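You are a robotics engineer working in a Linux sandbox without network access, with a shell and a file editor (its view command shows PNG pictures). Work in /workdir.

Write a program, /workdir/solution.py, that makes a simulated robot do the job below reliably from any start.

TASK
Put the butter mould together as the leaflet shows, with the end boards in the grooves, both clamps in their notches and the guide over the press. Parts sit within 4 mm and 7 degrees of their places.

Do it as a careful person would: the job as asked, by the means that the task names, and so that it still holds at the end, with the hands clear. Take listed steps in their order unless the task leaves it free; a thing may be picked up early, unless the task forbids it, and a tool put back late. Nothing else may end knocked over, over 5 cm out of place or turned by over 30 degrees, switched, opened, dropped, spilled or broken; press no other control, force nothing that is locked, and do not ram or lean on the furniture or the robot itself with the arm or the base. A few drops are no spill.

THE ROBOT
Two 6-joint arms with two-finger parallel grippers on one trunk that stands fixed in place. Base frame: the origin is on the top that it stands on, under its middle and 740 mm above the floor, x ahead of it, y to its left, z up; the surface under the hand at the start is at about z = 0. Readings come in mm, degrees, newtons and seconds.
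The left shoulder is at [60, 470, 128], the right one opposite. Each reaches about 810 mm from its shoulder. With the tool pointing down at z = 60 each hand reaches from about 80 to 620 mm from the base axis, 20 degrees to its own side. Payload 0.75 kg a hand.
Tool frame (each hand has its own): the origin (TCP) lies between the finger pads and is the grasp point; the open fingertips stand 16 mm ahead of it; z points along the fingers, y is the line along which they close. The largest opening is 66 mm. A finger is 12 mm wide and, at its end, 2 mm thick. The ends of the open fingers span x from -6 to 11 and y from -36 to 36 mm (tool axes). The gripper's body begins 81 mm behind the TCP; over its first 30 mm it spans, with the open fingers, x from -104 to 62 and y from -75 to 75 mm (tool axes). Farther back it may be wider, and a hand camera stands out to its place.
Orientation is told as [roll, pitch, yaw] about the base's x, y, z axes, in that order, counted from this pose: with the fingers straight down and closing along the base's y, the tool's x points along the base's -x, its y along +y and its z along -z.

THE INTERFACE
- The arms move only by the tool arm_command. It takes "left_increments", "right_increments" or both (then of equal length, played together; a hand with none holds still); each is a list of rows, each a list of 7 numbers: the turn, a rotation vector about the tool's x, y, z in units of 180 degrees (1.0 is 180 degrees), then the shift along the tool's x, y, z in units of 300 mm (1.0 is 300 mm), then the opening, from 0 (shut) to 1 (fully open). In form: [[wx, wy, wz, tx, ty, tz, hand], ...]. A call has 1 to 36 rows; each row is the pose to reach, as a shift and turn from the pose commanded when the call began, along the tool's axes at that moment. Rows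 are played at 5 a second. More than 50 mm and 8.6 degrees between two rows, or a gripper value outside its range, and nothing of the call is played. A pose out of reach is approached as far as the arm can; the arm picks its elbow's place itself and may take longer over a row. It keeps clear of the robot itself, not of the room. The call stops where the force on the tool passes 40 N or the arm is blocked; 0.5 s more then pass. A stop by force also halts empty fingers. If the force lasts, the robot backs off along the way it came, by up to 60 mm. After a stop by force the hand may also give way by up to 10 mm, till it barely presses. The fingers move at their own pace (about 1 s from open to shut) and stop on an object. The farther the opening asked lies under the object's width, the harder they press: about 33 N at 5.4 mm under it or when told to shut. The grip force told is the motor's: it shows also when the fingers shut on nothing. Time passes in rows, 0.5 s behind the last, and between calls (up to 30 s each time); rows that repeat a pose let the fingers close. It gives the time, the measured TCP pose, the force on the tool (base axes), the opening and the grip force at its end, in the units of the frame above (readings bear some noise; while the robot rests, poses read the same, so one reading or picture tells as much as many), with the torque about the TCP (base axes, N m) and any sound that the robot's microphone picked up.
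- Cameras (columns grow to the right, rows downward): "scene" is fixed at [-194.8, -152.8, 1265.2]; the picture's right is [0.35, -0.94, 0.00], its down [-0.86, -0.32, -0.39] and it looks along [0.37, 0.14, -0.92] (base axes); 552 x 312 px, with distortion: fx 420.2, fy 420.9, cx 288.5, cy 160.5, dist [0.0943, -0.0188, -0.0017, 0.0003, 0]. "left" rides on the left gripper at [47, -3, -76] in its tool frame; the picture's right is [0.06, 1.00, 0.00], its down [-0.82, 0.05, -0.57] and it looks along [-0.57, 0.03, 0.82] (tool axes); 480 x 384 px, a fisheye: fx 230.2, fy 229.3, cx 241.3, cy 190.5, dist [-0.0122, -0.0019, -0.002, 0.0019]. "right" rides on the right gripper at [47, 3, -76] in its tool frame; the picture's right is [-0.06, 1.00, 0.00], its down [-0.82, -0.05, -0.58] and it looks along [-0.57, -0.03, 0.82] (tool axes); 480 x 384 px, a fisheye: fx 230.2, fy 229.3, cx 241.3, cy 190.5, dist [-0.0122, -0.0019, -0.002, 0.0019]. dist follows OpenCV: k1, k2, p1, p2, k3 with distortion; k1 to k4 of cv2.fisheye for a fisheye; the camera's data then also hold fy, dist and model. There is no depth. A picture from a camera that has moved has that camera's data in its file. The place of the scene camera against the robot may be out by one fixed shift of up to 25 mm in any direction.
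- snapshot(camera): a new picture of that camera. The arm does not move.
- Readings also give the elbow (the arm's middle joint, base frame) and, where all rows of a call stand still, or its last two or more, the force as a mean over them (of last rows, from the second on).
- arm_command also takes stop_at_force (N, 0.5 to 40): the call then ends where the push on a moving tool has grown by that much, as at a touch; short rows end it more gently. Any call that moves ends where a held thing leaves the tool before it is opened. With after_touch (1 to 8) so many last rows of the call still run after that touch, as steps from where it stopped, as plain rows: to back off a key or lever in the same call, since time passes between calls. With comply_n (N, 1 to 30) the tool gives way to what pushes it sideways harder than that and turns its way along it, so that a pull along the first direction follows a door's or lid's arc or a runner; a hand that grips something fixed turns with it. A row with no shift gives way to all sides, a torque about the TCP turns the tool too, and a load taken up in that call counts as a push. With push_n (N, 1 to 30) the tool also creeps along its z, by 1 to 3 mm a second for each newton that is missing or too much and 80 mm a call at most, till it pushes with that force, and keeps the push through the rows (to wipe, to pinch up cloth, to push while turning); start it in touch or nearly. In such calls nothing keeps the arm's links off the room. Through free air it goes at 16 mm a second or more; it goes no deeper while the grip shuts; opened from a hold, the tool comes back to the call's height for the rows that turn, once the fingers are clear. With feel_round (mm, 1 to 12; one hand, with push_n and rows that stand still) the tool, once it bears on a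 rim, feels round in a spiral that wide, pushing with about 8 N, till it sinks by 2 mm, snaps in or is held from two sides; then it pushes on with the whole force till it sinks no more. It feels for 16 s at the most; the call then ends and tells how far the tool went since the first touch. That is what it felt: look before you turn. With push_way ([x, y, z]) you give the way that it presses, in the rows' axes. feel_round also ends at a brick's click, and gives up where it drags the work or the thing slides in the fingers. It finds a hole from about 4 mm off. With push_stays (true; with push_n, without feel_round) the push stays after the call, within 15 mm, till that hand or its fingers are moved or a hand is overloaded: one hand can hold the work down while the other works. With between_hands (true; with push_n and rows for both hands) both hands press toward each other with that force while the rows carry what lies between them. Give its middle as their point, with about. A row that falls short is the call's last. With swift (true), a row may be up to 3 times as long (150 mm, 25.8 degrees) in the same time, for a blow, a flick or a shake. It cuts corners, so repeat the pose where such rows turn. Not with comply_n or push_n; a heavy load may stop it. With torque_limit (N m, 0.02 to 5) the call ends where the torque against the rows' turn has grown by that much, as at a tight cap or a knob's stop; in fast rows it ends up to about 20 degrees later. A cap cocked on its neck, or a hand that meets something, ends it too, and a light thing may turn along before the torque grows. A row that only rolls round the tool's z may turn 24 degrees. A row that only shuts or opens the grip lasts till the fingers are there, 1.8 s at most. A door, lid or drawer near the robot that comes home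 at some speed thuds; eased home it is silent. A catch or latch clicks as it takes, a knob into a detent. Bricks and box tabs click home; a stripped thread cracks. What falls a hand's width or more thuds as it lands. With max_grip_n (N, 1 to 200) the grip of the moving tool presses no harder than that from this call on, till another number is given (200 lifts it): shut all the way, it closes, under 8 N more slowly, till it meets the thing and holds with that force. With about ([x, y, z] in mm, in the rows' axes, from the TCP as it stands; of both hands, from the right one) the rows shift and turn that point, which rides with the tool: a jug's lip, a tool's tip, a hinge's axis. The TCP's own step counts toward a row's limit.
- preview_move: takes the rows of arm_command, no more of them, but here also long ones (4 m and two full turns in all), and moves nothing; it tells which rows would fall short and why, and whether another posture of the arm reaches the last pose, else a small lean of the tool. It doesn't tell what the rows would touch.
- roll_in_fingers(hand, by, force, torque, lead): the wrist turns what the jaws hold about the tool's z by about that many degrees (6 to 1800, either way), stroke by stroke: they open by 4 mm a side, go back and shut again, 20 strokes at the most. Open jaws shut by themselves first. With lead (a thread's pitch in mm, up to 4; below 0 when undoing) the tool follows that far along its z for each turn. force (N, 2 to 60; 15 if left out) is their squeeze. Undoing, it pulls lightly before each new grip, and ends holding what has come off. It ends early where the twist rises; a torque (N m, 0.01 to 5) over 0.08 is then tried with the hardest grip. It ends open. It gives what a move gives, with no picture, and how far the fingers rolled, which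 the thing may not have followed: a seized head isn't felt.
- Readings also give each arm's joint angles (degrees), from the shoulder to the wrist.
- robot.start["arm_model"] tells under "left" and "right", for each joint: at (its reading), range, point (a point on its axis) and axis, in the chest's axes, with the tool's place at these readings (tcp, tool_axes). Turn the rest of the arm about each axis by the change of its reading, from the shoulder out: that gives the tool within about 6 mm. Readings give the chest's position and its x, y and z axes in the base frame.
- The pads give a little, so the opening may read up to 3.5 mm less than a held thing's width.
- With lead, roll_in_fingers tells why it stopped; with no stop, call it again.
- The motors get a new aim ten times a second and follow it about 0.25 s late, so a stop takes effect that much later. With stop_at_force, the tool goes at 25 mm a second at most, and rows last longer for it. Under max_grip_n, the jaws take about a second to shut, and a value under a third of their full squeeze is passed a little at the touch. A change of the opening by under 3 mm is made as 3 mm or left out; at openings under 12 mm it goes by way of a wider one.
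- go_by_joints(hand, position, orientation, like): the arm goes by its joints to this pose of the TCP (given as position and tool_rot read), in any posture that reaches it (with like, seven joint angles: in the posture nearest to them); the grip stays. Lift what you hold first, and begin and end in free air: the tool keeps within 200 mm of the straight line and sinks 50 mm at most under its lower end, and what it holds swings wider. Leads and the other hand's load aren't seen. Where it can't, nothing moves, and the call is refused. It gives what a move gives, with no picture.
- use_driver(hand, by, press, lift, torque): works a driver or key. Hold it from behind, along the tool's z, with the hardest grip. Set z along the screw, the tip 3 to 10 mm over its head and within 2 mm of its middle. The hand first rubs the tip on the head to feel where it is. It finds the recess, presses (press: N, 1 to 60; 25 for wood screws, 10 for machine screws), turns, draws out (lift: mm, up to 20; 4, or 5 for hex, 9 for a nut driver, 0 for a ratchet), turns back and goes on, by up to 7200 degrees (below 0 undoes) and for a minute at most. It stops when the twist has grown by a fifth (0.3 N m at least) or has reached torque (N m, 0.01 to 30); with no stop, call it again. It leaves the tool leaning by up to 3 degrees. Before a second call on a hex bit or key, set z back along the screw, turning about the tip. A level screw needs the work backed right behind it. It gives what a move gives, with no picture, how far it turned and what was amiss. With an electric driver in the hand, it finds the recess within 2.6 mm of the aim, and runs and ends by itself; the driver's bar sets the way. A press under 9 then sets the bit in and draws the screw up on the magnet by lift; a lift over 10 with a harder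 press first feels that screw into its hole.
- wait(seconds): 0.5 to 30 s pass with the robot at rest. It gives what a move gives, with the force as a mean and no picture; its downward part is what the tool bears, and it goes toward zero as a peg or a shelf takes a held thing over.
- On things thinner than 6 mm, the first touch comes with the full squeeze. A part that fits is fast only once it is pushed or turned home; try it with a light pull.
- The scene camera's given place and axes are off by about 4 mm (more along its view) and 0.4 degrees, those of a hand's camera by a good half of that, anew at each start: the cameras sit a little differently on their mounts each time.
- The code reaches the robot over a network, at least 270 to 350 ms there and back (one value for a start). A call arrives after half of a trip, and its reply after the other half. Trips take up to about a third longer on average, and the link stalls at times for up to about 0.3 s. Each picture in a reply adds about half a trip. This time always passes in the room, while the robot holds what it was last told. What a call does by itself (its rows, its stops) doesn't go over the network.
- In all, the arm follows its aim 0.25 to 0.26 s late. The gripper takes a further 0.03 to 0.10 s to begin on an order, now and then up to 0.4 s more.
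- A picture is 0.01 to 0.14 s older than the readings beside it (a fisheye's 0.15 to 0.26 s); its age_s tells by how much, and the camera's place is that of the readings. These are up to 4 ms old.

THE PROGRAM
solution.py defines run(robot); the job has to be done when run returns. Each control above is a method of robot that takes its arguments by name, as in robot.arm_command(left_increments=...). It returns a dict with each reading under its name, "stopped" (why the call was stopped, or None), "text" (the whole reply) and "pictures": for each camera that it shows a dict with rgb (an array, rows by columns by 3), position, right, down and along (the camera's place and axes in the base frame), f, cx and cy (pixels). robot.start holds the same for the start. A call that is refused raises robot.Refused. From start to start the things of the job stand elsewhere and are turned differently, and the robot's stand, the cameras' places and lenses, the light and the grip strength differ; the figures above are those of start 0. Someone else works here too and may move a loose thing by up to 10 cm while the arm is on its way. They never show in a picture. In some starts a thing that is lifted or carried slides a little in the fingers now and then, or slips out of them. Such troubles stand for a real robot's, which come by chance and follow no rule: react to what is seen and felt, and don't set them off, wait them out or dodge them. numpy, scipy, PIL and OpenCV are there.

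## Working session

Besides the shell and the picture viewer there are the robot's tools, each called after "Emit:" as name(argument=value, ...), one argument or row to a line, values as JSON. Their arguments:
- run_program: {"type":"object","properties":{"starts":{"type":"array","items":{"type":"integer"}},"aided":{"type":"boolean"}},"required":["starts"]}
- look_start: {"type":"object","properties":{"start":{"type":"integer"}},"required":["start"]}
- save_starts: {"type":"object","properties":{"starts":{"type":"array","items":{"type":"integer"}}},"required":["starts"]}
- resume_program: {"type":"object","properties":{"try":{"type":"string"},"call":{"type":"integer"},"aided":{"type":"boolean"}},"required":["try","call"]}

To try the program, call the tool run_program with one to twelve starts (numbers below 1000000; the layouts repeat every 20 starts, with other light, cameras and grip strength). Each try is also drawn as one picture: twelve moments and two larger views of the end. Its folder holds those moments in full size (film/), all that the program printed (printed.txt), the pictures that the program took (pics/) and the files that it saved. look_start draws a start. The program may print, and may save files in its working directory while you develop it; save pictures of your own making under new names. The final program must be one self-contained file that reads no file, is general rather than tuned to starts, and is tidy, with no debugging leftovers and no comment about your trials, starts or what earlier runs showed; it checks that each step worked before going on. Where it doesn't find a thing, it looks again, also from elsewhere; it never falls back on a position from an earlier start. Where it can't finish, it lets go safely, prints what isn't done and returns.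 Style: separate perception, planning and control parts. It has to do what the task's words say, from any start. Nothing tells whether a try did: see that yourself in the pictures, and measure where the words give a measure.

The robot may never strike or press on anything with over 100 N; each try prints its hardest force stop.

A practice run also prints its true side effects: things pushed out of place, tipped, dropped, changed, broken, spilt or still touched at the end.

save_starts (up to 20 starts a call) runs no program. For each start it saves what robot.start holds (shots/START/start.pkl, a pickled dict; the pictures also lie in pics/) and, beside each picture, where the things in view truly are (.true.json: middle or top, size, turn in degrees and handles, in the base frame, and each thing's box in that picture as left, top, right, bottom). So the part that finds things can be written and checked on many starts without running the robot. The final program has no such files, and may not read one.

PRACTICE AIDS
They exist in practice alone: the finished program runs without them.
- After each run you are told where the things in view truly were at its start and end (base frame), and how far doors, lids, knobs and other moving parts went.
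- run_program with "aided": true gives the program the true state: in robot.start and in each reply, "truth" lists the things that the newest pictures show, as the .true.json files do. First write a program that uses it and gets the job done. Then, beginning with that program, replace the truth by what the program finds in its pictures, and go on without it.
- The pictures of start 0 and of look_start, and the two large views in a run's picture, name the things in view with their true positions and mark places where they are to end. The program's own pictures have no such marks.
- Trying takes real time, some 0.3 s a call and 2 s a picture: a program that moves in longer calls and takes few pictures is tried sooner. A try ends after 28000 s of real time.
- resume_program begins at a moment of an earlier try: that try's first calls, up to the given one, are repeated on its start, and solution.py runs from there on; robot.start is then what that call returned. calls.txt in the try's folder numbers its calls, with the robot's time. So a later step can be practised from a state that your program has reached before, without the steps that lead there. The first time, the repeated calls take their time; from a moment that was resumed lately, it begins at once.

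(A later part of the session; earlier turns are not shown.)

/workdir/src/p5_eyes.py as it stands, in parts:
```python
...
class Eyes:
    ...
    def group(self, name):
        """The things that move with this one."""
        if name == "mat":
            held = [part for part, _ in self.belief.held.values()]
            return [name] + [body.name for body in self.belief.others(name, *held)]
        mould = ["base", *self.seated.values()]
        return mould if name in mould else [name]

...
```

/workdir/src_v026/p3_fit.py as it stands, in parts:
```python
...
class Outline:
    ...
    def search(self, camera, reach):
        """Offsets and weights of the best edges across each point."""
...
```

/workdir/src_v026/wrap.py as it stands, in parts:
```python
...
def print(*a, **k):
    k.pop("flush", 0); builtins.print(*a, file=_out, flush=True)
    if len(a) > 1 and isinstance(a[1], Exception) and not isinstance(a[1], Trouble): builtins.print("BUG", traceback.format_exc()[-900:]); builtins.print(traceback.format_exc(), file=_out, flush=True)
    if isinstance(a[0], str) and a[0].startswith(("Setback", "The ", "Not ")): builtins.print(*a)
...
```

```bash
cd /workdir; cat src/p3_fit.py src/p4_belief.py
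```

```text
# ======================================================================================
# Perception: cameras and the fit of shapes to the edges in a picture
# ======================================================================================

GAMMA = 2.2
WORK_AREA = np.array([(70.0, -470.0), (600.0, 470.0)])
MAT_AREA = np.array([(180.0, -160.0), (470.0, 160.0)])         # where the mat's middle is looked for
FELT, TABLE, UNKNOWN = map(MATERIALS.index, ("felt", "table", "unknown"))


def tones(rgb):
    """Log brightness and two log colour ratios: their steps don't depend on the light."""
    log = np.log(np.maximum(np.asarray(rgb, np.float32), 0) + 8.0)
    return np.stack([log @ np.float32([0.35, 0.5, 0.15]), log[..., 0] - log[..., 1], log[..., 1] - log[..., 2]], -1)


PALETTE = tones(list(COLOURS.values()))


class Camera:
    """A picture with its lens and the pose that it is believed to have been taken from."""

    def __init__(self, name, picture):
        self.name = name
        self.light = cv2.GaussianBlur((np.asarray(picture["rgb"], np.float32) / 255) ** GAMMA, (0, 0), 0.6)
        self.rgb = 255 * self.light ** (1 / GAMMA)
        self.focal = np.array([picture["f"], picture.get("fy", picture["f"])], float)
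        self.centre = np.array([picture["cx"], picture["cy"]], float)
        self.lens = np.array(picture.get("dist", np.zeros(5)), float)
        self.fisheye = picture.get("model") == "fisheye"
        axes = np.array([picture["right"], picture["down"], picture["along"]], float).T
        self.told = pose(picture["position"], Rotation.from_matrix(axes).as_matrix())
        self.frame = self.told.copy()
        self.field = np.zeros(self.rgb.shape[:2], np.uint8)
        self.field[2:-2, 2:-2] = 1
        if self.fisheye:
            rows, columns = np.indices(self.field.shape)
            self.field[(np.hypot(columns - self.centre[0], rows - self.centre[1]) > 1.05 * self.focal[0])
                       | (rows > self.centre[1] + 0.6 * self.focal[1])] = 0
        self.usable = self.field.copy()            # the part of the field that no finger covers
        self.jaws = (np.eye(4), 0.0)               # the camera's pose in the tool's frame, and the opening

    def hide(self, points, margin):
        """Leave out what a convex thing covers, and some pixels round it."""
        hull = cv2.convexHull(np.rint(self.project(points)).astype(np.int32))
        cv2.fillConvexPoly(self.usable, hull, 0)
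        cv2.polylines(self.usable, [hull], True, 0, 2 * margin)

    def between_fingers(self, points):
        """Which of the points lie between the fingers' faces, where the camera always sees them."""
        lens, opening = self.jaws
        return np.abs(apply(lens @ inverse(self.frame), points)[:, 1]) < opening / 2 + 1.6

    def rays(self, pixels):
        """Directions in the room that pixels look along."""
        angles = np.linspace(0.0, 1.45 if self.fisheye else 0.9, 60)
        fan = apply(self.frame, 100 * np.stack([np.sin(angles), 0 * angles, np.cos(angles)], 1))
        offsets = (pixels - self.centre) / self.focal
        radii = (self.project(fan)[:, 0] - self.centre[0]) / self.focal[0]
        angle = np.interp(np.linalg.norm(offsets, axis=1), radii, angles)
        return np.hstack([unit(offsets) * np.sin(angle)[:, None], np.cos(angle)[:, None]]) @ self.frame[:3, :3].T

    def project(self, points):
        local = apply(inverse(self.frame), points)
        k = self.lens
        if self.fisheye:
            radius = np.hypot(local[..., 0], local[..., 1]) + 1e-9
            angle = np.minimum(np.arctan2(radius, local[..., 2]), 1.6)
            bent = angle * np.polyval([k[3], k[2], k[1], k[0], 1.0], angle ** 2)
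            return self.centre + self.focal * local[..., :2] * (bent / radius)[..., None]
        x, y = np.moveaxis(np.clip(local[..., :2] / np.maximum(local[..., 2:], 1.0), -1.5, 1.5), -1, 0)
        square = x * x + y * y
        gain = np.polyval([k[4], k[1], k[0], 1.0], square)
        return self.centre + self.focal * np.stack([x * gain + 2 * k[2] * x * y + k[3] * (square + 2 * x * x),
                                                    y * gain + k[2] * (square + 2 * y * y) + 2 * k[3] * x * y], -1)

    def sample(self, pixels, image=None):
        """The amount of light (or an image's values) at pixels (rows by columns by 2)."""
        return cv2.remap(self.light if image is None else image, pixels.astype(np.float32), None,
                         cv2.INTER_LINEAR if image is None else cv2.INTER_NEAREST)


class Body:
    """One of the things, somewhere in the room."""

    def __init__(self, name, frame):
        self.name, self.kind, self.frame = name, kind_of(name), frame
        self.shape = SHAPES[self.kind]

    @property
    def middle(self):
        return apply(self.frame, self.shape.middle)


def cast(bodies, origin, rays):
    """Distance, normal and material of what each ray meets first; the table lies behind it all."""
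    depth = np.where(rays[:, 2] < -1e-6, -(origin[2] + 1.0) / np.minimum(rays[:, 2], -1e-6), 1e5)
    spots = (origin + depth[:, None] * rays)[:, :2]
    known = ((spots > WORK_AREA[0]) & (spots < WORK_AREA[1])).all(1)
    normals, material = np.tile((0.0, 0.0, 1.0), (len(rays), 1)), np.where(known, TABLE, UNKNOWN)
    for body in bodies:
        rotation = body.frame[:3, :3]
        hit, normal, stuff = body.shape.cast(apply(inverse(body.frame), origin), rays @ rotation)
        nearer = hit < depth
        depth[nearer], normals[nearer], material[nearer] = hit[nearer], normal[nearer] @ rotation.T, stuff[nearer]
    return depth, normals, material


def heights_under(bodies, points):
    """The height of whatever shows at these points from straight above."""
    eye = np.array([*WORK_AREA.mean(0), 2e4])
    rays = unit(points.reshape(-1, 3) * (1, 1, 0) - eye)
    return np.maximum(eye[2] + cast(bodies, eye, rays)[0] * rays[:, 2], 0.0).reshape(points.shape[:-1])


class Outline:
    """The edge points of one body that should show in a picture, and the edges found beside them."""

    STEP = 0.5                                     # pixels between the samples across an edge
    READING = 25.0                                 # pixels of an edge that are worth one reading
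    LEAST_WORTH = 1 / 12                           # neighbouring edge points share their errors
    ANY_EDGE = 0.2                                 # what a strong edge of an unexpected kind still counts
    CLUTTER = 0.25                                 # how well a point matches by chance
    CHANCE = np.array([0.30, 0.09, 0.13])          # how far a tone step may differ from the model's
    SHADOW = np.array([1.0, -0.15, -0.3])          # wood gets richer in colour as it gets darker

    def __init__(self, camera, body, scene, limit=420, held=False):
        self.body, self.field = body, camera.field if held else camera.usable
        index = self._visible(camera, scene, limit, held)
        self._expect(camera, scene, index)
        self.count = len(self.points)

    def _visible(self, camera, scene, limit, held):
        """The numbers of the shape's edge points that the camera sees."""
        shape, frame, eye = self.body.shape, self.body.frame, camera.frame[:3, 3]
        facing = np.einsum("ijk,ik->ij", shape.normals, apply(inverse(frame), eye) - shape.points) > 0
        index = np.flatnonzero(facing.any(1) & ~(shape.curved & facing.all(1)))
        points = apply(frame, shape.points[index])
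        pixels = camera.project(points)[None]
        keep = camera.sample(pixels, camera.usable)[0] > 0
        if held:
            keep |= camera.between_fingers(points) & (camera.sample(pixels, camera.field)[0] > 0)
        index, points = index[keep][:3 * limit], points[keep][:3 * limit]
        return index[cast(scene, eye, unit(points - eye))[0] > np.linalg.norm(points - eye, axis=1) - 0.6][:limit]

    def _expect(self, camera, scene, index):
        """Keep the points at which the tone should change; note by how much, and how surely."""
        shape, frame, eye = self.body.shape, self.body.frame, camera.frame[:3, 3]
        points, tangents = apply(frame, shape.points[index]), shape.tangents[index] @ frame[:3, :3].T
        ranges = np.linalg.norm(points - eye, axis=1)
        sideways = np.cross(unit(points - eye), tangents)
        pixel = unit(sideways) * (ranges / camera.focal[0])[:, None]
        rays = unit(points + np.array([-1.8, -0.1, 0.1, 1.8])[:, None, None] * pixel - eye)
        hits = cast(scene, eye, rays.reshape(-1, 3))
        depth, normals, material = (each.reshape(4, len(points), *each.shape[1:]) for each in hits)
        spots = depth[..., None] * rays
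        own, whole = (self._step(spots[pair], normals[pair], material[pair]) for pair in ([1, 2], [0, 3]))
        size, pixels = np.linalg.norm(whole / self.CHANCE, axis=1), camera.project(points)
        beside_finger = camera.sample(pixels[None], camera.usable)[0] == 0 if len(points) else np.zeros(0, bool)
        vague = (material[1:3] == UNKNOWN).any(0) | (beside_finger & (np.abs(depth[1] - depth[2]) > 5))
        keep = vague | ((size > 0.5) & (np.einsum("ij,ij->i", own, whole / self.CHANCE ** 2) > 0.5 * size ** 2))
        keep &= np.linalg.norm(sideways, axis=1) > 0.25
        span = spots[3] - spots[0]
        hollow = (np.einsum("ij,ij->i", span, normals[0]) > 0.05) & (np.einsum("ij,ij->i", span, normals[3]) < -0.05)
        hollow &= np.linalg.norm(span, axis=1) < 12 * np.linalg.norm(pixel, axis=1) + 2
        self.points, self.pixels, self.step, self.vague = points[keep], pixels[keep], whole[keep], vague[keep]
        self.stray = np.where(vague, 0.2, np.where(hollow, 0.5, np.clip(0.3 / np.maximum(size, 0.1), 0.04, 0.5)))[keep]
        along = (camera.project(self.points + 0.1 * tangents[keep]) - self.pixels) / 0.1
        edge, pitch = shape.edge[index[keep]], np.linalg.norm(along, axis=1) * shape.spacing / self.READING
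        self.worth = np.maximum(np.minimum(pitch, np.sqrt(pitch / np.bincount(edge)[edge])), self.LEAST_WORTH)
        self.along = unit(along)
        self.across = self.along[:, ::-1] * [1.0, -1.0]
        side = camera.project(self.points + pixel[keep]) - self.pixels
        self.across *= np.sign(np.einsum("ij,ij->i", self.across, side))[:, None]
        moved = camera.project(self.points + 0.1 * np.eye(3)[:, None]) - self.pixels
        self.gain = np.einsum("kij,ij->ik", moved, self.across) / 0.1

    def _step(self, spots, normals, material):
        """The step in tone between two surfaces: steep ones and those that lie deeper are darker."""
        deeper = np.minimum((spots[..., 2].max(0) - spots[..., 2]) / 15, 1.0)
        light = np.log(0.74 + 0.26 * normals[..., 2]) - 0.22 * deeper
        tone = PALETTE[material] + light[..., None] * self.SHADOW
        return tone[1] - tone[0]

    def search(self, camera, reach):
        """Offsets and weights of the best edges across each point."""
        pad = 4
        half = int(reach / self.STEP) + pad
        offsets = np.arange(-half, half + 1) * self.STEP
        line = self.pixels[:, None] + offsets[None, :, None] * self.across[:, None]
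        profile = np.mean([camera.sample(line + k * self.along[:, None]) for k in (-1.2, 0.0, 1.2)], axis=0)
        slope = np.linalg.norm(profile[:, 2:] - profile[:, :-2], axis=2)
        before, here, after = slope[:, pad - 2:-pad], slope[:, pad - 1:-pad + 1], slope[:, pad:-pad + 2]
        tone = tones(255 * profile ** (1 / GAMMA))
        seen = tone[:, 2 * pad:] - tone[:, :-2 * pad]
        size = ((seen / self.CHANCE) ** 2).sum(2)
        misfit = self._misfit(seen, self.step[:, None])
        alike = np.exp(-0.5 * misfit / (1.0 + 0.08 * size)) * size / (size + 0.35)
        alike = np.maximum(alike, self.ANY_EDGE * size / (size + 4.0))
        weight = np.where(self.vague[:, None], 0.6 * size / (size + 1.0), alike)
        weight *= here / (here + 0.03 * profile[:, pad:-pad].mean(2) + 0.002)
        weight *= (here >= before) & (here > after) & (camera.sample(line[:, pad:-pad], self.field) > 0)
        exact = offsets[pad:-pad] + self.STEP * 0.5 * (after - before) / np.maximum(2 * here - before - after, 1e-6)
        best = np.argsort(-weight, axis=1)[:, :max(3, int(reach / 3))]
        self.weights = np.take_along_axis(weight, best, 1)
        self.offsets = np.where(self.weights > 0, np.take_along_axis(exact, best, 1), 0.0)

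    def _misfit(self, seen, model):
        """How unlike the model's step a seen one is; it may be weaker or stronger."""
        size = ((model / self.CHANCE) ** 2).sum(2) + 1e-9
        scale = np.clip((seen * model / self.CHANCE ** 2).sum(2) / size, 0.45, 3.0)
        return (((seen - scale[..., None] * model) / self.CHANCE) ** 2).sum(2)

    def jacobian(self, pivot):
        """Pixels across each edge for a twist of the body about a pivot."""
        return np.hstack([self.gain, np.cross(self.points - pivot, self.gain)])

    def match(self, width=1.0):
        """How well each point lies on an edge of the right kind, from 0 to 1."""
        near = self.weights * np.exp(-0.5 * (self.offsets / width) ** 2)
        return np.minimum(near.max(1) / 0.3, 1.0)


def agreement(camera, bodies, scene):
    """How much better than by chance the bodies' edges lie on those of the picture (a log likelihood)."""
    total = 0.0
    for outline in (Outline(camera, body, scene, 2000) for body in bodies):
        if outline.count:
            outline.search(camera, 3.0)
            total += outline.worth @ np.log(outline.match() * (1 - outline.stray) / Outline.CLUTTER + outline.stray)
    return total


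class Fit:
    """Moves a camera and some bodies, within their joint covariance, till their edges fit the picture.

    The state is the camera's twist about a pivot, then each body's twist about its middle. Held bodies
    ride with the camera. Afterwards quality tells for each body what share of its edge points was
    found, and shown how many of them there are.
    """

    def __init__(self, camera, pivot, bodies, prior, scene, held=()):
        self.camera, self.pivot, self.bodies, self.scene, self.held = camera, pivot, bodies, scene, held
        self.information, self.covariance, self.state = np.linalg.inv(prior), prior, np.zeros(len(prior))
        self.starts = [camera.frame] + [body.frame for body in bodies]
        self.grips = [inverse(camera.frame) @ body.frame for body in held]
        self.random = np.random.default_rng(1)
        if self._linearise():
            swing = np.sqrt(np.einsum("ij,jk,ik->i", self.jacobian, prior, self.jacobian))
            self._run(float(np.clip(3.0 * np.percentile(swing, 85), 3.0, 60.0)))
        else:
            self._seek(3.0)
        self.shown = {o.body.name: o.count for o in self.outlines}
        self.trust = {o.body.name: -np.log(o.stray) @ o.worth for o in self.outlines}
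        self.found = {o.body.name: -np.log(o.stray) @ (o.worth * o.match()) if o.count else 0.0 for o in self.outlines}
        self.merit = self._score(np.zeros(len(prior)), 0.8) if len(self.jacobian) else 0.0

    def quality(self, *names):
        """The share of these bodies' edge points that were found, the plain ones counting more."""
        return sum(self.found[name] for name in names) / (sum(self.trust[name] for name in names) + 1e-6)

    def _run(self, reach):
        reaches = [reach / 2.3 ** k for k in range(4) if reach / 2.3 ** k > 4.0] + [3.0, 3.0]
        for reach in reaches:
            self._seek(reach)
            step = self._search(reach) if reach > 4 else np.zeros(len(self.state))
            self._set(self.state + self._refine(step, (1.5, 1.0, 0.7) if reach > 4 else (1.0, 0.7, 0.5, 0.5)))
            if not self._linearise():
                break
        self._seek(3.0)

    def _set(self, state):
        self.state = state
        self.camera.frame = nudged(self.starts[0], state[:6], self.pivot)
        carried = self.camera.frame @ inverse(self.starts[0])
        for body, grip in zip(self.held, self.grips):
            body.frame = self.camera.frame @ grip
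        for k, body in enumerate(self.bodies, 1):
            body.frame = nudged(self.starts[k], state[6 * k:6 * k + 6], apply(self.starts[k], body.shape.middle))
            if body in self.held:
                body.frame = carried @ body.frame

    def _linearise(self):
        self.outlines = [Outline(self.camera, body, self.scene, held=body in self.held) for body in self.bodies]
        blocks = []
        for k, outline in enumerate(self.outlines, 1):
            block = np.zeros((outline.count, len(self.state)))
            if outline.count:
                block[:, 6 * k:6 * k + 6] = outline.jacobian(outline.body.middle)
                if outline.body not in self.held:
                    block[:, :6] = -outline.jacobian(self.pivot + self.state[:3])
            blocks.append(block)
        self.jacobian = np.vstack(blocks)
        return len(self.jacobian) >= 12

    def _seek(self, reach):
        seen = [outline for outline in self.outlines if outline.count]
        for outline in seen:
            outline.search(self.camera, reach)
        if seen:
            self.offsets, self.stray = np.vstack([o.offsets for o in seen]), np.concatenate([o.stray for o in seen])
            self.worth = np.concatenate([o.worth for o in seen])
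            self.weights = np.vstack([o.weights for o in seen]) * (1 - self.stray[:, None]) / Outline.CLUTTER

    def _near(self, step, width):
        misses = self.offsets - (self.jacobian @ step)[:, None]
        return misses, self.weights * np.exp(-0.5 * (misses / width) ** 2)

    def _score(self, step, width):
        state = self.state + step
        edges = self.worth @ np.log(self._near(step, width)[1].max(1) + self.stray)
        return edges - 0.5 * state @ self.information @ state

    def _refine(self, step, widths):
        for width in widths:
            misses, near = self._near(step, width)
            share = near * (self.worth / (near.sum(1) + self.stray) / (0.45 * width) ** 2)[:, None]
            normal = (self.jacobian.T * share.sum(1)) @ self.jacobian + self.information
            pull = self.jacobian.T @ (share * misses).sum(1) - self.information @ (self.state + step)
            step = step + np.linalg.solve(normal, pull)
        self.covariance = np.linalg.inv(normal)
        return step

    def _search(self, reach, draws=500, tries=6):
        """The best of many random steps, each drawn onto the nearest edges."""
        rows = self.random.permutation(len(self.jacobian))[:400]
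        width = max(1.5, reach / 8)
        grid = np.arange(-int(reach) - 3, int(reach) + 4)
        near = self.weights[rows, :, None] * np.exp(-0.5 * ((self.offsets[rows, :, None] - grid) / width) ** 2)
        table = np.log1p(near.max(1) / self.stray[rows, None]) * self.worth[rows, None]
        table[:, [0, -1]] = 0.0
        within_reach = self.jacobian.T @ self.jacobian / len(self.jacobian) * 4 / reach ** 2
        limited = np.linalg.inv(self.information + within_reach)
        root = np.linalg.cholesky(limited)
        steps = np.zeros((1, len(self.state)))
        for size in (1.0, 0.5, 0.25):
            parents = steps[np.arange(draws) % len(steps)]
            steps = np.vstack([steps, parents + size * self.random.standard_normal(parents.shape) @ root.T])
            columns = np.clip(np.rint(steps @ self.jacobian[rows].T).astype(int) - grid[0], 0, len(grid) - 1)
            steps = steps[np.argsort(-table[np.arange(len(rows)), columns].sum(1))[:25]]
        starts = [np.zeros(len(self.state))] + list(steps[::4][:tries])
        ends = [self._refine(step, (1.5 * width, width, width, 1.5, 1.0)) for step in starts]
        return max(ends, key=lambda step: self._score(step, 1.0))



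# ======================================================================================
# Perception: what is believed about the things and about the errors of the arms and cameras
# ======================================================================================

class FixedMount:
    """The scene camera: its true pose is the told one, nudged by an unknown twist."""

    def __init__(self):
        self.doubt, self.errors = spread(11.0, 0.4), np.zeros(6)

    def camera(self, told, errors):
        return nudged(told, errors)

    def pivot(self, told):
        return told[:3, 3] + self.errors[:3]


class HandMount:
    """An arm with its camera: how their true poses follow from the joint readings.

    The errors are the joints' offsets and three twists: of the shoulder, of the hand on the wrist,
    and a small remainder at the tool, which holds only near the posture where it was seen.
    """

    SHOULDER, WRIST, REMAINDER = slice(6, 12), slice(12, 18), slice(18, 24)
    REMAINDER_DOUBT = spread(0.6, 0.15)

    def __init__(self, side, lens):
        self.side, self.errors = side, np.zeros(24)
        self.lens = lens                           # the camera's pose in the tool's frame
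        self.doubt = block_diag(np.diag(np.radians([1.3, 1.0, 1.0, 2.8, 2.2, 3.8]) ** 2),
                                spread(3.0, 0.35), spread(1.2, 0.25), self.REMAINDER_DOUBT)

    def _ends(self, errors):
        return (nudged(np.eye(4), errors[self.SHOULDER], shoulder(self.side)),
                motion(errors[self.WRIST] + errors[self.REMAINDER]))

    def tool(self, joints, errors=None):
        errors = self.errors if errors is None else errors
        first, last = self._ends(errors)
        return first @ tool_pose(self.side, joints + np.degrees(errors[:6])) @ last

    def joints(self, tool):
        """The readings at which the tool truly has this pose."""
        first, last = self._ends(self.errors)
        return joint_angles(self.side, inverse(first) @ tool @ inverse(last)) - np.degrees(self.errors[:6])

    def camera(self, told, errors):
        """The camera's true pose for a told pose of the tool."""
        return self.tool(joint_angles(self.side, told), errors) @ self.lens

    def pivot(self, told):
        return self.tool(joint_angles(self.side, told))[:3, 3]


class Belief:
    """Places of the things and errors of the mounts, under one covariance (a Kalman filter)."""

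    def __init__(self, mounts):
        self.mounts, self.bodies = mounts, {}
        self.held = {}                             # for a hand: (name, pose in its camera's frame)
        blocks = {**{name: mount.doubt for name, mount in mounts.items()}, **{name: np.eye(6) for name in NAMES}}
        self.doubt = block_diag(*blocks.values())
        ends = np.cumsum([len(block) for block in blocks.values()])
        self.rows = {name: np.arange(end - len(block), end) for (name, block), end in zip(blocks.items(), ends)}

    def __getitem__(self, name):
        return self.bodies[name]

    def others(self, *names):
        return [body for name, body in self.bodies.items() if name not in names]

    def save(self):
        return ({name: body.frame for name, body in self.bodies.items()},
                {name: mount.errors for name, mount in self.mounts.items()}, dict(self.held), self.doubt.copy())

    def restore(self, saved):
        frames, errors, held, doubt = saved
        self.held = dict(held)
        self.bodies, self.doubt = {name: Body(name, frame) for name, frame in frames.items()}, doubt.copy()
        for name, mount in self.mounts.items():
            mount.errors = errors[name]

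    def put(self, name, frame, doubt):
        """Begin anew with a thing's place."""
        rows = self.rows[name]
        self.bodies[name] = Body(name, frame)
        self.doubt[rows], self.doubt[:, rows] = 0.0, 0.0
        self.doubt[np.ix_(rows, rows)] = doubt

    def attach(self, name, frame, carrier, doubt, kept=0.0):
        """A thing sits in another one, within a doubt of this frame; keep only a share of what else is known of it."""
        rows, link = self.rows[name], np.eye(len(self.doubt))
        middle = pose(SHAPES[kind_of(name)].middle)
        twist = kept * twist_between(frame @ middle, self[name].frame @ middle) if kept else np.zeros(6)
        self.bodies[name] = Body(name, nudged(frame @ middle, twist) @ inverse(middle))
        link[rows] *= kept
        link[np.ix_(rows, self.rows[carrier])] = (1 - kept) * lever(self[name].middle - self[carrier].middle)
        self.doubt = link @ self.doubt @ link.T
        self.loosen([name], (1 - kept ** 2) * doubt)

    def loosen(self, names, doubt):
        """Allow that these things have moved together, by a twist about the first one's middle."""
        link = np.zeros((len(self.doubt), 6))
        for name in names:
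            link[self.rows[name]] = lever(self[name].middle - self[names[0]].middle)
        self.doubt += link @ doubt @ link.T

    def fade(self, side, kept):
        """Keep only a share of what is known about an arm's local remainder."""
        mount, scale = self.mounts[side], np.ones(len(self.doubt))
        rows = self.rows[side][mount.REMAINDER]
        scale[rows] = kept
        mount.errors = mount.errors * scale[self.rows[side]]
        self.doubt *= np.outer(scale, scale)
        self.doubt[np.ix_(rows, rows)] += (1 - kept ** 2) * mount.REMAINDER_DOUBT

    def unsettle(self, side, doubt):
        """Allow that an arm is farther from its believed pose than was thought."""
        rows = self.rows[side][self.mounts[side].REMAINDER]
        self.doubt[np.ix_(rows, rows)] += doubt

    def aim(self, camera):
        """Give the camera, and what its hand holds, the believed pose."""
        mount = self.mounts[camera.name]
        camera.frame = mount.camera(camera.told, mount.errors)
        if camera.name in self.held:
            name, grip = self.held[camera.name]
            rows, axes = self.rows[name], np.kron(np.eye(2), (camera.frame @ grip @ inverse(self[name].frame))[:3, :3])
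            self.doubt[rows] = axes @ self.doubt[rows]
            self.doubt[:, rows] = self.doubt[:, rows] @ axes.T
            self[name].frame = camera.frame @ grip

    def observe(self, camera, names):
        """Take in what a picture's edges tell about these things and the camera. Returns the fit."""
        mount, bodies = self.mounts[camera.name], [self[name] for name in names]
        self.aim(camera)
        start, pivot = camera.frame, mount.pivot(camera.told)
        link = np.zeros((6 + 6 * len(names), len(self.doubt)))
        for row, step in zip(self.rows[camera.name], 1e-4 * np.eye(len(mount.errors))):
            change = mount.camera(camera.told, mount.errors + step) @ inverse(start)
            link[:6, row] = 1e4 * np.concatenate([apply(change, pivot) - pivot, twist_between(np.eye(4), change)[3:]])
        for k, name in enumerate(names, 1):
            link[6 * k:6 * k + 6, self.rows[name]] = np.eye(6)
        prior = link @ self.doubt @ link.T + block_diag(*[spread(0.02, 0.005)] * (1 + len(names)))
        held = [self[self.held[camera.name][0]]] if camera.name in self.held else []
        fit = Fit(camera, pivot, bodies, prior, self.others(), held)
        for body in held:
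            self.held[camera.name] = (body.name, inverse(camera.frame) @ body.frame)
        gain = self.doubt @ link.T @ np.linalg.inv(prior)
        self.doubt -= gain @ (prior - fit.covariance) @ gain.T
        self.doubt = (self.doubt + self.doubt.T) / 2
        change = gain @ fit.state
        for body in self.others(*names):
            body.frame = nudged(body.frame, change[self.rows[body.name]], body.middle)
        for name, each in self.mounts.items():
            each.errors = each.errors + change[self.rows[name]]
        self._absorb(mount, camera, link[:6, self.rows[camera.name]], pivot)
        return fit

    @staticmethod
    def _absorb(mount, camera, link, pivot):
        """Large changes aren't quite linear: adjust the errors till they give the fitted camera pose."""
        for _ in range(2):
            rest = camera.frame @ inverse(mount.camera(camera.told, mount.errors))
            twist = np.concatenate([apply(rest, pivot) - pivot, twist_between(np.eye(4), rest)[3:]])
            mount.errors = mount.errors + mount.doubt @ link.T @ np.linalg.solve(link @ mount.doubt @ link.T, twist)
```

```bash
cd /workdir; cat src/slips.py | head -30; cat > /tmp/holds.py <<'EOF'
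import re,glob,numpy as np,collections
Q=collections.defaultdict(list)
for f in sorted(glob.glob('runs/0[12][0-9]_*/trace.txt')):
    if int(f.split('/')[1][:3])<17: continue
    prev=None
    for line in open(f):
        if line.startswith('== take'): prev=None
        m=re.search(r'\|([a-z 12]+) <([\d.]+)>[^|]* hold \[([^\]]*)\] \[([^\]]*)\]',line)
        if m:
            n,q=m.group(1),float(m.group(2)); p=np.array(m.group(3).split(),float); e=np.array(m.group(4).split(),float)
            Q[n.split()[0]].append(q)
            d=None if prev is None else (np.linalg.norm(p-prev[0]),np.abs((e-prev[1]+180)%360-180).max())
            if q<0.62 or (d and (d[0]>5 or d[1]>7)): print(f.split('/')[1],line.split()[:2],n,q,p,e,None if d is None else np.round(d,1))
            prev=(p,e)
for k,v in Q.items(): print(k,len(v),np.percentile(v,[0,0.5,1,2,5,20,50]).round(2))
EOF
python3 /tmp/holds.py | cut -c1-150 | tail -90
```

```text
import sys,re,glob
for f in sorted(sum([glob.glob(f'/workdir/runs/{a}*/*[de].txt') for a in sys.argv[1:]],[])):
    out=[];last=None;held=0;t0=None;n=0
    for l in open(f):
        m=re.search(r' t(\d+) .*\|(\w+ ?\d?) <[^|]*hold \[(.*?)\] \[(.*?)\]',l)
        if 'opening 0 ->' in l and last is None: n+=1
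        if re.search(r'opening [1-9]',l): last=None
        if 'left the tool' in l and l.startswith('Setback'): out.append(f'OUT({last and last[1]} after t{last and last[0]})'); last=None
        if m:
            t,name=int(m[1]),m[2]; p=[float(x) for x in m[3].split()]; r=[float(x) for x in m[4].split()]
            if last and last[1]==name:
                held+=t-last[0]
                if abs(p[2]-last[2][2])>2.5 or abs(r[1]-last[3][1])>3.2: out.append(f't{t} {name} dz{p[2]-last[2][2]:.0f} dx{p[0]-last[2][0]:.0f} dp{r[1]-last[3][1]:.0f}')
            last=(t,name,p,r)
    print(f.split('/')[-2],'grips',n,'held',held,out)
020_start114 ['#298', 'v83'] end 1 0.57 [16.2  0.3 14.8] [-31.9  88.8 148. ] None
020_start114 ['#300', 'v84'] end 1 0.58 [16.2  0.3 14.7] [-28.9  88.9 151. ] [0.1 3. ]
020_start114 ['#304', 'v86'] end 1 0.63 [16.2  0.3 14.3] [-20.1  88.9 159.8] [0.4 8.8]
020_start114 ['#311', 'v88'] end 1 0.94 [ 6.9  0.  50.3] [  0.3  -6.6 180. ] [37.2 95.5]
020_start115 ['#84', 'v21'] side 2 0.59 [ 87.5 -13.   74.1] [ -3.7  81.9 -93. ] [1.5 0.7]
020_start115 ['#88', 'v23'] side 2 0.61 [ 87.5 -13.3  74.5] [ -5.2  81.8 -94.6] [0.5 1.6]
020_start115 ['#95', 'v25'] side 2 0.9 [-9.9 -0.2 57. ] [   0.7   33.6 -179.7] [99.8 85.1]
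020_start116 ['#214', 'v63'] clamp 1 0.87 [-0.6 -0.  45.3] [-0.6 -0.3  0.3] [46.3 89.8]
020_start116 ['#260', 'v75'] clamp 2 0.51 [ 2.7 -0.1 44.6] [ -0.3 -12.5 179.9] [0. 0.]
020_start116 ['#262', 'v76'] clamp 2 0.59 [ 1.9 -0.1 44.6] [  -0.4  -12.1 -179.9] [0.8 0.4]
020_start116 ['#265', 'v77'] clamp 2 0.6 [ 1.9 -0.1 44.6] [  -0.4  -12.1 -179.9] [0. 0.]
020_start116 ['#269', 'v78'] clamp 2 0.6 [ 1.9 -0.2 44.8] [  -0.4  -12.2 -179.8] [0.2 0.1]
020_start116 ['#282', 'v81'] clamp 2 0.58 [ 1.9 -0.2 44.7] [  -0.4  -12.2 -179.7] [0.1 0.1]
020_start116 ['#318', 'v93'] press 0.59 [-0.9  0.3 88.9] [  0.9  -3.3 -29.4] [1.6 1.4]
020_start116 ['#381', 'v110'] guide 0.85 [ 4.8 -0.  29.7] [  -0.6   -5.5 -179.8] [ 42.8 177.8]
020_start117 ['#74', 'v19'] side 2 0.91 [ 2.1  0.1 64.3] [  0.   -6.7 179.9] [6.3 1. ]
020_start119 ['#91', 'v22'] side 2 0.54 [-87.4  -8.2  79.7] [ -1.1 -74.4  90.8] [0. 0.]
020_start119 ['#95', 'v24'] side 2 0.51 [-87.4  -8.2  79.7] [ -1.1 -74.4  90.8] [0. 0.]
020_start119 ['#103', 'v26'] side 2 0.61 [ 4.6  0.  62.8] [  -1.3  -34.1 -178.9] [93.9 90.3]
020_start119 ['#105', 'v27'] side 2 0.51 [ 4.6  0.  62.8] [  -1.3  -34.1 -178.9] [0. 0.]
020_start119 ['#107', 'v28'] side 2 0.58 [ 9. -0. 63.] [  -1.3  -34.4 -178.9] [4.4 0.3]
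020_start119 ['#110', 'v29'] side 2 0.61 [ 9.   0.  62.9] [  -1.1  -34.4 -178.9] [0.1 0.2]
020_start119 ['#117', 'v30'] side 2 0.6 [ 9.3 -0.  63. ] [  -0.9  -35.1 -178.9] [0.3 0.7]
020_start119 ['#171', 'v46'] end 2 0.81 [-8.4  0.  51.6] [ -0.1 -15.5   0.2] [1.4 9.5]
020_start119 ['#322', 'v87'] end 2 0.82 [-13.7   0.1  48.1] [  0.1 -26.7   0.2] [4.8 9.3]
020_start119 ['#518', 'v139'] end 2 0.86 [-15.7   0.   48.9] [  0.1 -40.    0.2] [2.1 7.9]
020_start120 ['#183', 'v50'] end 2 0.94 [12.   0.1 51.8] [   0.6  -23.3 -179.9] [33.5 90.3]
020_start121 ['#39', 'v8'] side 1 0.87 [ 0.8  0.2 63.3] [   0.3    0.  -179.8] [5.7 0.2]
020_start121 ['#199', 'v53'] end 2 0.98 [14.6  0.  51.2] [   0.2  -24.  -179.9] [36.9 91. ]
020_start123 ['#123', 'v28'] side 2 0.51 [ 87.4 -15.7  69.9] [-176.2   75.    94.7] [0. 0.]
020_start123 ['#127', 'v30'] side 2 0.5 [ 87.4 -15.7  69.9] [-176.2   75.    94.7] [0. 0.]
020_start123 ['#134', 'v32'] side 2 0.75 [-1.4  0.3 64.6] [-2.   4.1  0.1] [ 90.4 174.2]
020_start123 ['#352', 'v97'] clamp 2 0.93 [ 2.7 -0.  46. ] [  0.2  -0.3 179.9] [35.8 89.9]
021_start132 ['#301', 'v88'] guide 0.53 [-33.4   0.2  11. ] [178.5  30.9 178.8] [0. 0.]
021_start132 ['#305', 'v90'] guide 0.52 [-33.4   0.2  11. ] [178.5  30.9 178.8] [0. 0.]
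021_start132 ['#312', 'v92'] guide 0.63 [ 6.6 -1.2 32.2] [  0.8 -22.6 165.5] [ 45.3 177.7]
021_start132 ['#317', 'v94'] guide 0.57 [ 6.5 -1.3 33.5] [  1.1 -20.8 165.3] [0.1 0.3]
021_start132 ['#320', 'v95'] guide 0.55 [ 6.5 -1.3 33.5] [  1.1 -20.8 165.3] [0. 0.]
021_start132 ['#330', 'v98'] guide 0.61 [ 6.6 -0.8 33.3] [  4.5 -22.6 165.1] [0.2 0.2]
021_start132 ['#335', 'v99'] guide 0.6 [ 6.7 -0.8 33.3] [  4.6 -22.1 165.1] [0.1 0.5]
021_start132 ['#381', 'v113'] guide 0.81 [ 4.3 -0.8 30.6] [  0.4 -23.9 165.4] [ 43.  179.8]
021_start134 ['#72', 'v16'] side 2 0.87 [ 0.2  0.1 61.3] [   0.2   -6.7 -179.8] [5.  0.3]
021_start136 ['#185', 'v54'] clamp 1 0.89 [ 0.6 -0.2 43.6] [ 0.3  0.1 -0.1] [45.2 90.4]
021_start136 ['#289', 'v86'] press 0.58 [-1.7  1.  86.5] [  0.7  -6.7 -28.4] [0.1 0.1]
021_start140 ['#291', 'v82'] press 0.61 [ 1.  -0.  91.3] [  -1.4   -3.  -179.9] [0.1 0.9]
021_start141 ['#79', 'v21'] end 1 0.56 [-9.4 -0.1 58. ] [-0.4 -6.7 -0.1] [0.4 0.3]
021_start141 ['#81', 'v22'] end 1 0.56 [-9.4 -0.  57.7] [-0.4 -6.8  0.1] [0.3 0.2]
021_start141 ['#88', 'v23'] end 1 0.48 [-9.4 -0.  57.7] [-0.4 -6.8  0.1] [0. 0.]
021_start143 ['#200', 'v56'] clamp 2 0.72 [-6.6  0.  51.4] [ -0.3 -13.1   0.2] [8.2 1.3]
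023_start124 ['#249', 'v70'] clamp 2 0.77 [-3.   0.1 49.4] [  0.  -12.1   0.2] [5.6 0.1]
023_start124 ['#251', 'v71'] clamp 2 0.57 [-3.5  0.2 50. ] [ -0.  -13.    0.4] [0.8 0.9]
023_start124 ['#255', 'v72'] clamp 2 0.59 [-3.3  0.2 50.1] [ -0.1 -12.9   0.4] [0.2 0.1]
023_start124 ['#292', 'v82'] press 0.61 [1.300e+00 1.000e-01 1.049e+02] [  0.3  -0.2 179.9] [0.2 0.2]
023_start124 ['#294', 'v83'] press 0.55 [1.300e+00 1.000e-01 1.049e+02] [  0.3  -0.2 179.9] [0. 0.]
023_start124 ['#296', 'v84'] press 0.55 [ 1.000e+00 -1.000e-01  1.037e+02] [ -0.   -2.2 179.9] [1.3 2. ]
023_start124 ['#298', 'v85'] press 0.53 [ 1.000e+00 -1.000e-01  1.037e+02] [ -0.   -2.2 179.9] [0. 0.]
023_start131 ['#182', 'v52'] clamp 1 0.78 [ 5.2 -0.1 49.9] [ 1.000e-01 -1.300e+01 -1.799e+02] [7.1 0.3]
023_start136 ['#166', 'v50'] clamp 1 0.92 [-0.2 -0.3 43.3] [ 1.1 -0.7 -0.1] [45.6 91.3]
023_start142 ['#189', 'v52'] clamp 1 0.97 [ 0.6  0.2 52.6] [-0.2 -0.2  0.1] [9.4 0.4]
024_start122 ['#219', 'v65'] clamp 2 0.95 [ 6.   0.1 49.9] [-0.1 18.9  0. ] [5.5 0.3]
024_start124 ['#253', 'v73'] press 0.57 [-1.  -0.1 90.8] [  -1.7    0.5 -179.2] [0.6 2.3]
024_start124 ['#255', 'v74'] press 0.57 [-1.  -0.1 90.7] [  -1.5    0.7 -179.2] [0.1 0.2]
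024_start125 ['#272', 'v88'] clamp 1 0.55 [-1.6  0.  44.8] [ 0.1 -6.3  0.2] None
024_start125 ['#274', 'v89'] clamp 1 0.6 [ 6.3  0.4 37.7] [ 0.  -5.3  0.1] [10.6  1. ]
024_start125 ['#276', 'v90'] clamp 1 0.56 [ 7.4  0.4 37.6] [ 0.  -5.2  0.1] [1.1 0.1]
024_start125 ['#280', 'v91'] clamp 1 0.47 [ 7.4  0.4 37.6] [ 0.  -5.2  0.1] [0. 0.]
024_start125 ['#285', 'v92'] clamp 1 0.63 [13.8  0.3 38.3] [ 0.1 -4.1  0.3] [6.4 1.1]
024_start125 ['#287', 'v93'] clamp 1 0.56 [17.1  0.2 36.7] [ 0.2 -0.5  0.1] [3.7 3.6]
024_start125 ['#289', 'v94'] clamp 1 0.5 [17.1  0.2 36.7] [ 0.2 -0.5  0.1] [0. 0.]
024_start125 ['#291', 'v95'] clamp 1 0.6 [23.5  0.1 36.6] [ 0.6 16.2  0.1] [ 6.4 16.7]
024_start125 ['#298', 'v96'] clamp 1 0.4 [23.5  0.1 36.6] [ 0.6 16.2  0.1] [0. 0.]
024_start125 ['#301', 'v97'] clamp 1 0.7 [29.3  0.6 33.4] [ 0.6 32.6  0.3] [ 6.6 16.4]
024_start125 ['#341', 'v111'] clamp 1 0.57 [-5.9  0.2 46. ] [ 0.  -2.1  0.4] [0.2 0.3]
024_start125 ['#343', 'v112'] clamp 1 0.59 [-2.   0.2 45.3] [-0.   1.9  0.6] [4. 4.]
024_start125 ['#352', 'v114'] clamp 1 0.76 [ 3.9  0.  42.1] [ 0.6 18.9  0.4] [ 2.8 10.7]
024_start125 ['#417', 'v134'] clamp 1 0.57 [-2.3  0.1 44.6] [ 0.  -0.9  0.4] [0.4 0.3]
024_start125 ['#419', 'v135'] clamp 1 0.61 [-2.1  0.1 44.6] [ 0.1 -0.7  0.4] [0.2 0.2]
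024_start125 ['#424', 'v136'] clamp 1 0.56 [-2.   0.1 44.6] [ 0.1 -0.6  0.3] [0.1 0.1]
024_start128 ['#267', 'v74'] clamp 2 0.6 [-2.   0.  45.4] [  0.  -11.7   0.3] [0.4 0.2]
024_start129 ['#204', 'v58'] clamp 2 0.5 [ 3.3  0.  44.4] [   0.   -11.9 -179.9] [0. 0.]
024_start129 ['#206', 'v59'] clamp 2 0.58 [ 3.2 -0.  44.3] [ 1.000e-01 -1.190e+01 -1.798e+02] [0.1 0.1]
024_start129 ['#224', 'v63'] clamp 2 0.54 [ 3.1 -0.  44.2] [ 1.000e-01 -1.200e+01 -1.797e+02] [0. 0.]
024_start130 ['#187', 'v55'] clamp 1 0.87 [-2.2 -0.2 44.2] [ 0.8 -6.5 -0.6] [43.1 91.1]
024_start131 ['#305', 'v88'] clamp 2 0.96 [-1.8 -0.3 53.8] [   0.    -0.6 -179.6] [5.8 0.4]
024_start136 ['#204', 'v60'] clamp 1 0.89 [-0.3 -0.2 43.1] [ 0.3 -0.3 -0.3] [46.3 90.4]
side 890 [0.31 0.42 0.45 0.48 0.58 0.77 0.82]
end 1780 [0.4  0.44 0.48 0.54 0.63 0.76 0.87]
clamp 1349 [0.4  0.51 0.54 0.59 0.67 0.8  0.89]
press 652 [0.53 0.57 0.59 0.61 0.64 0.71 0.77]
guide 720 [0.52 0.59 0.63 0.68 0.75 0.83 0.87]
```

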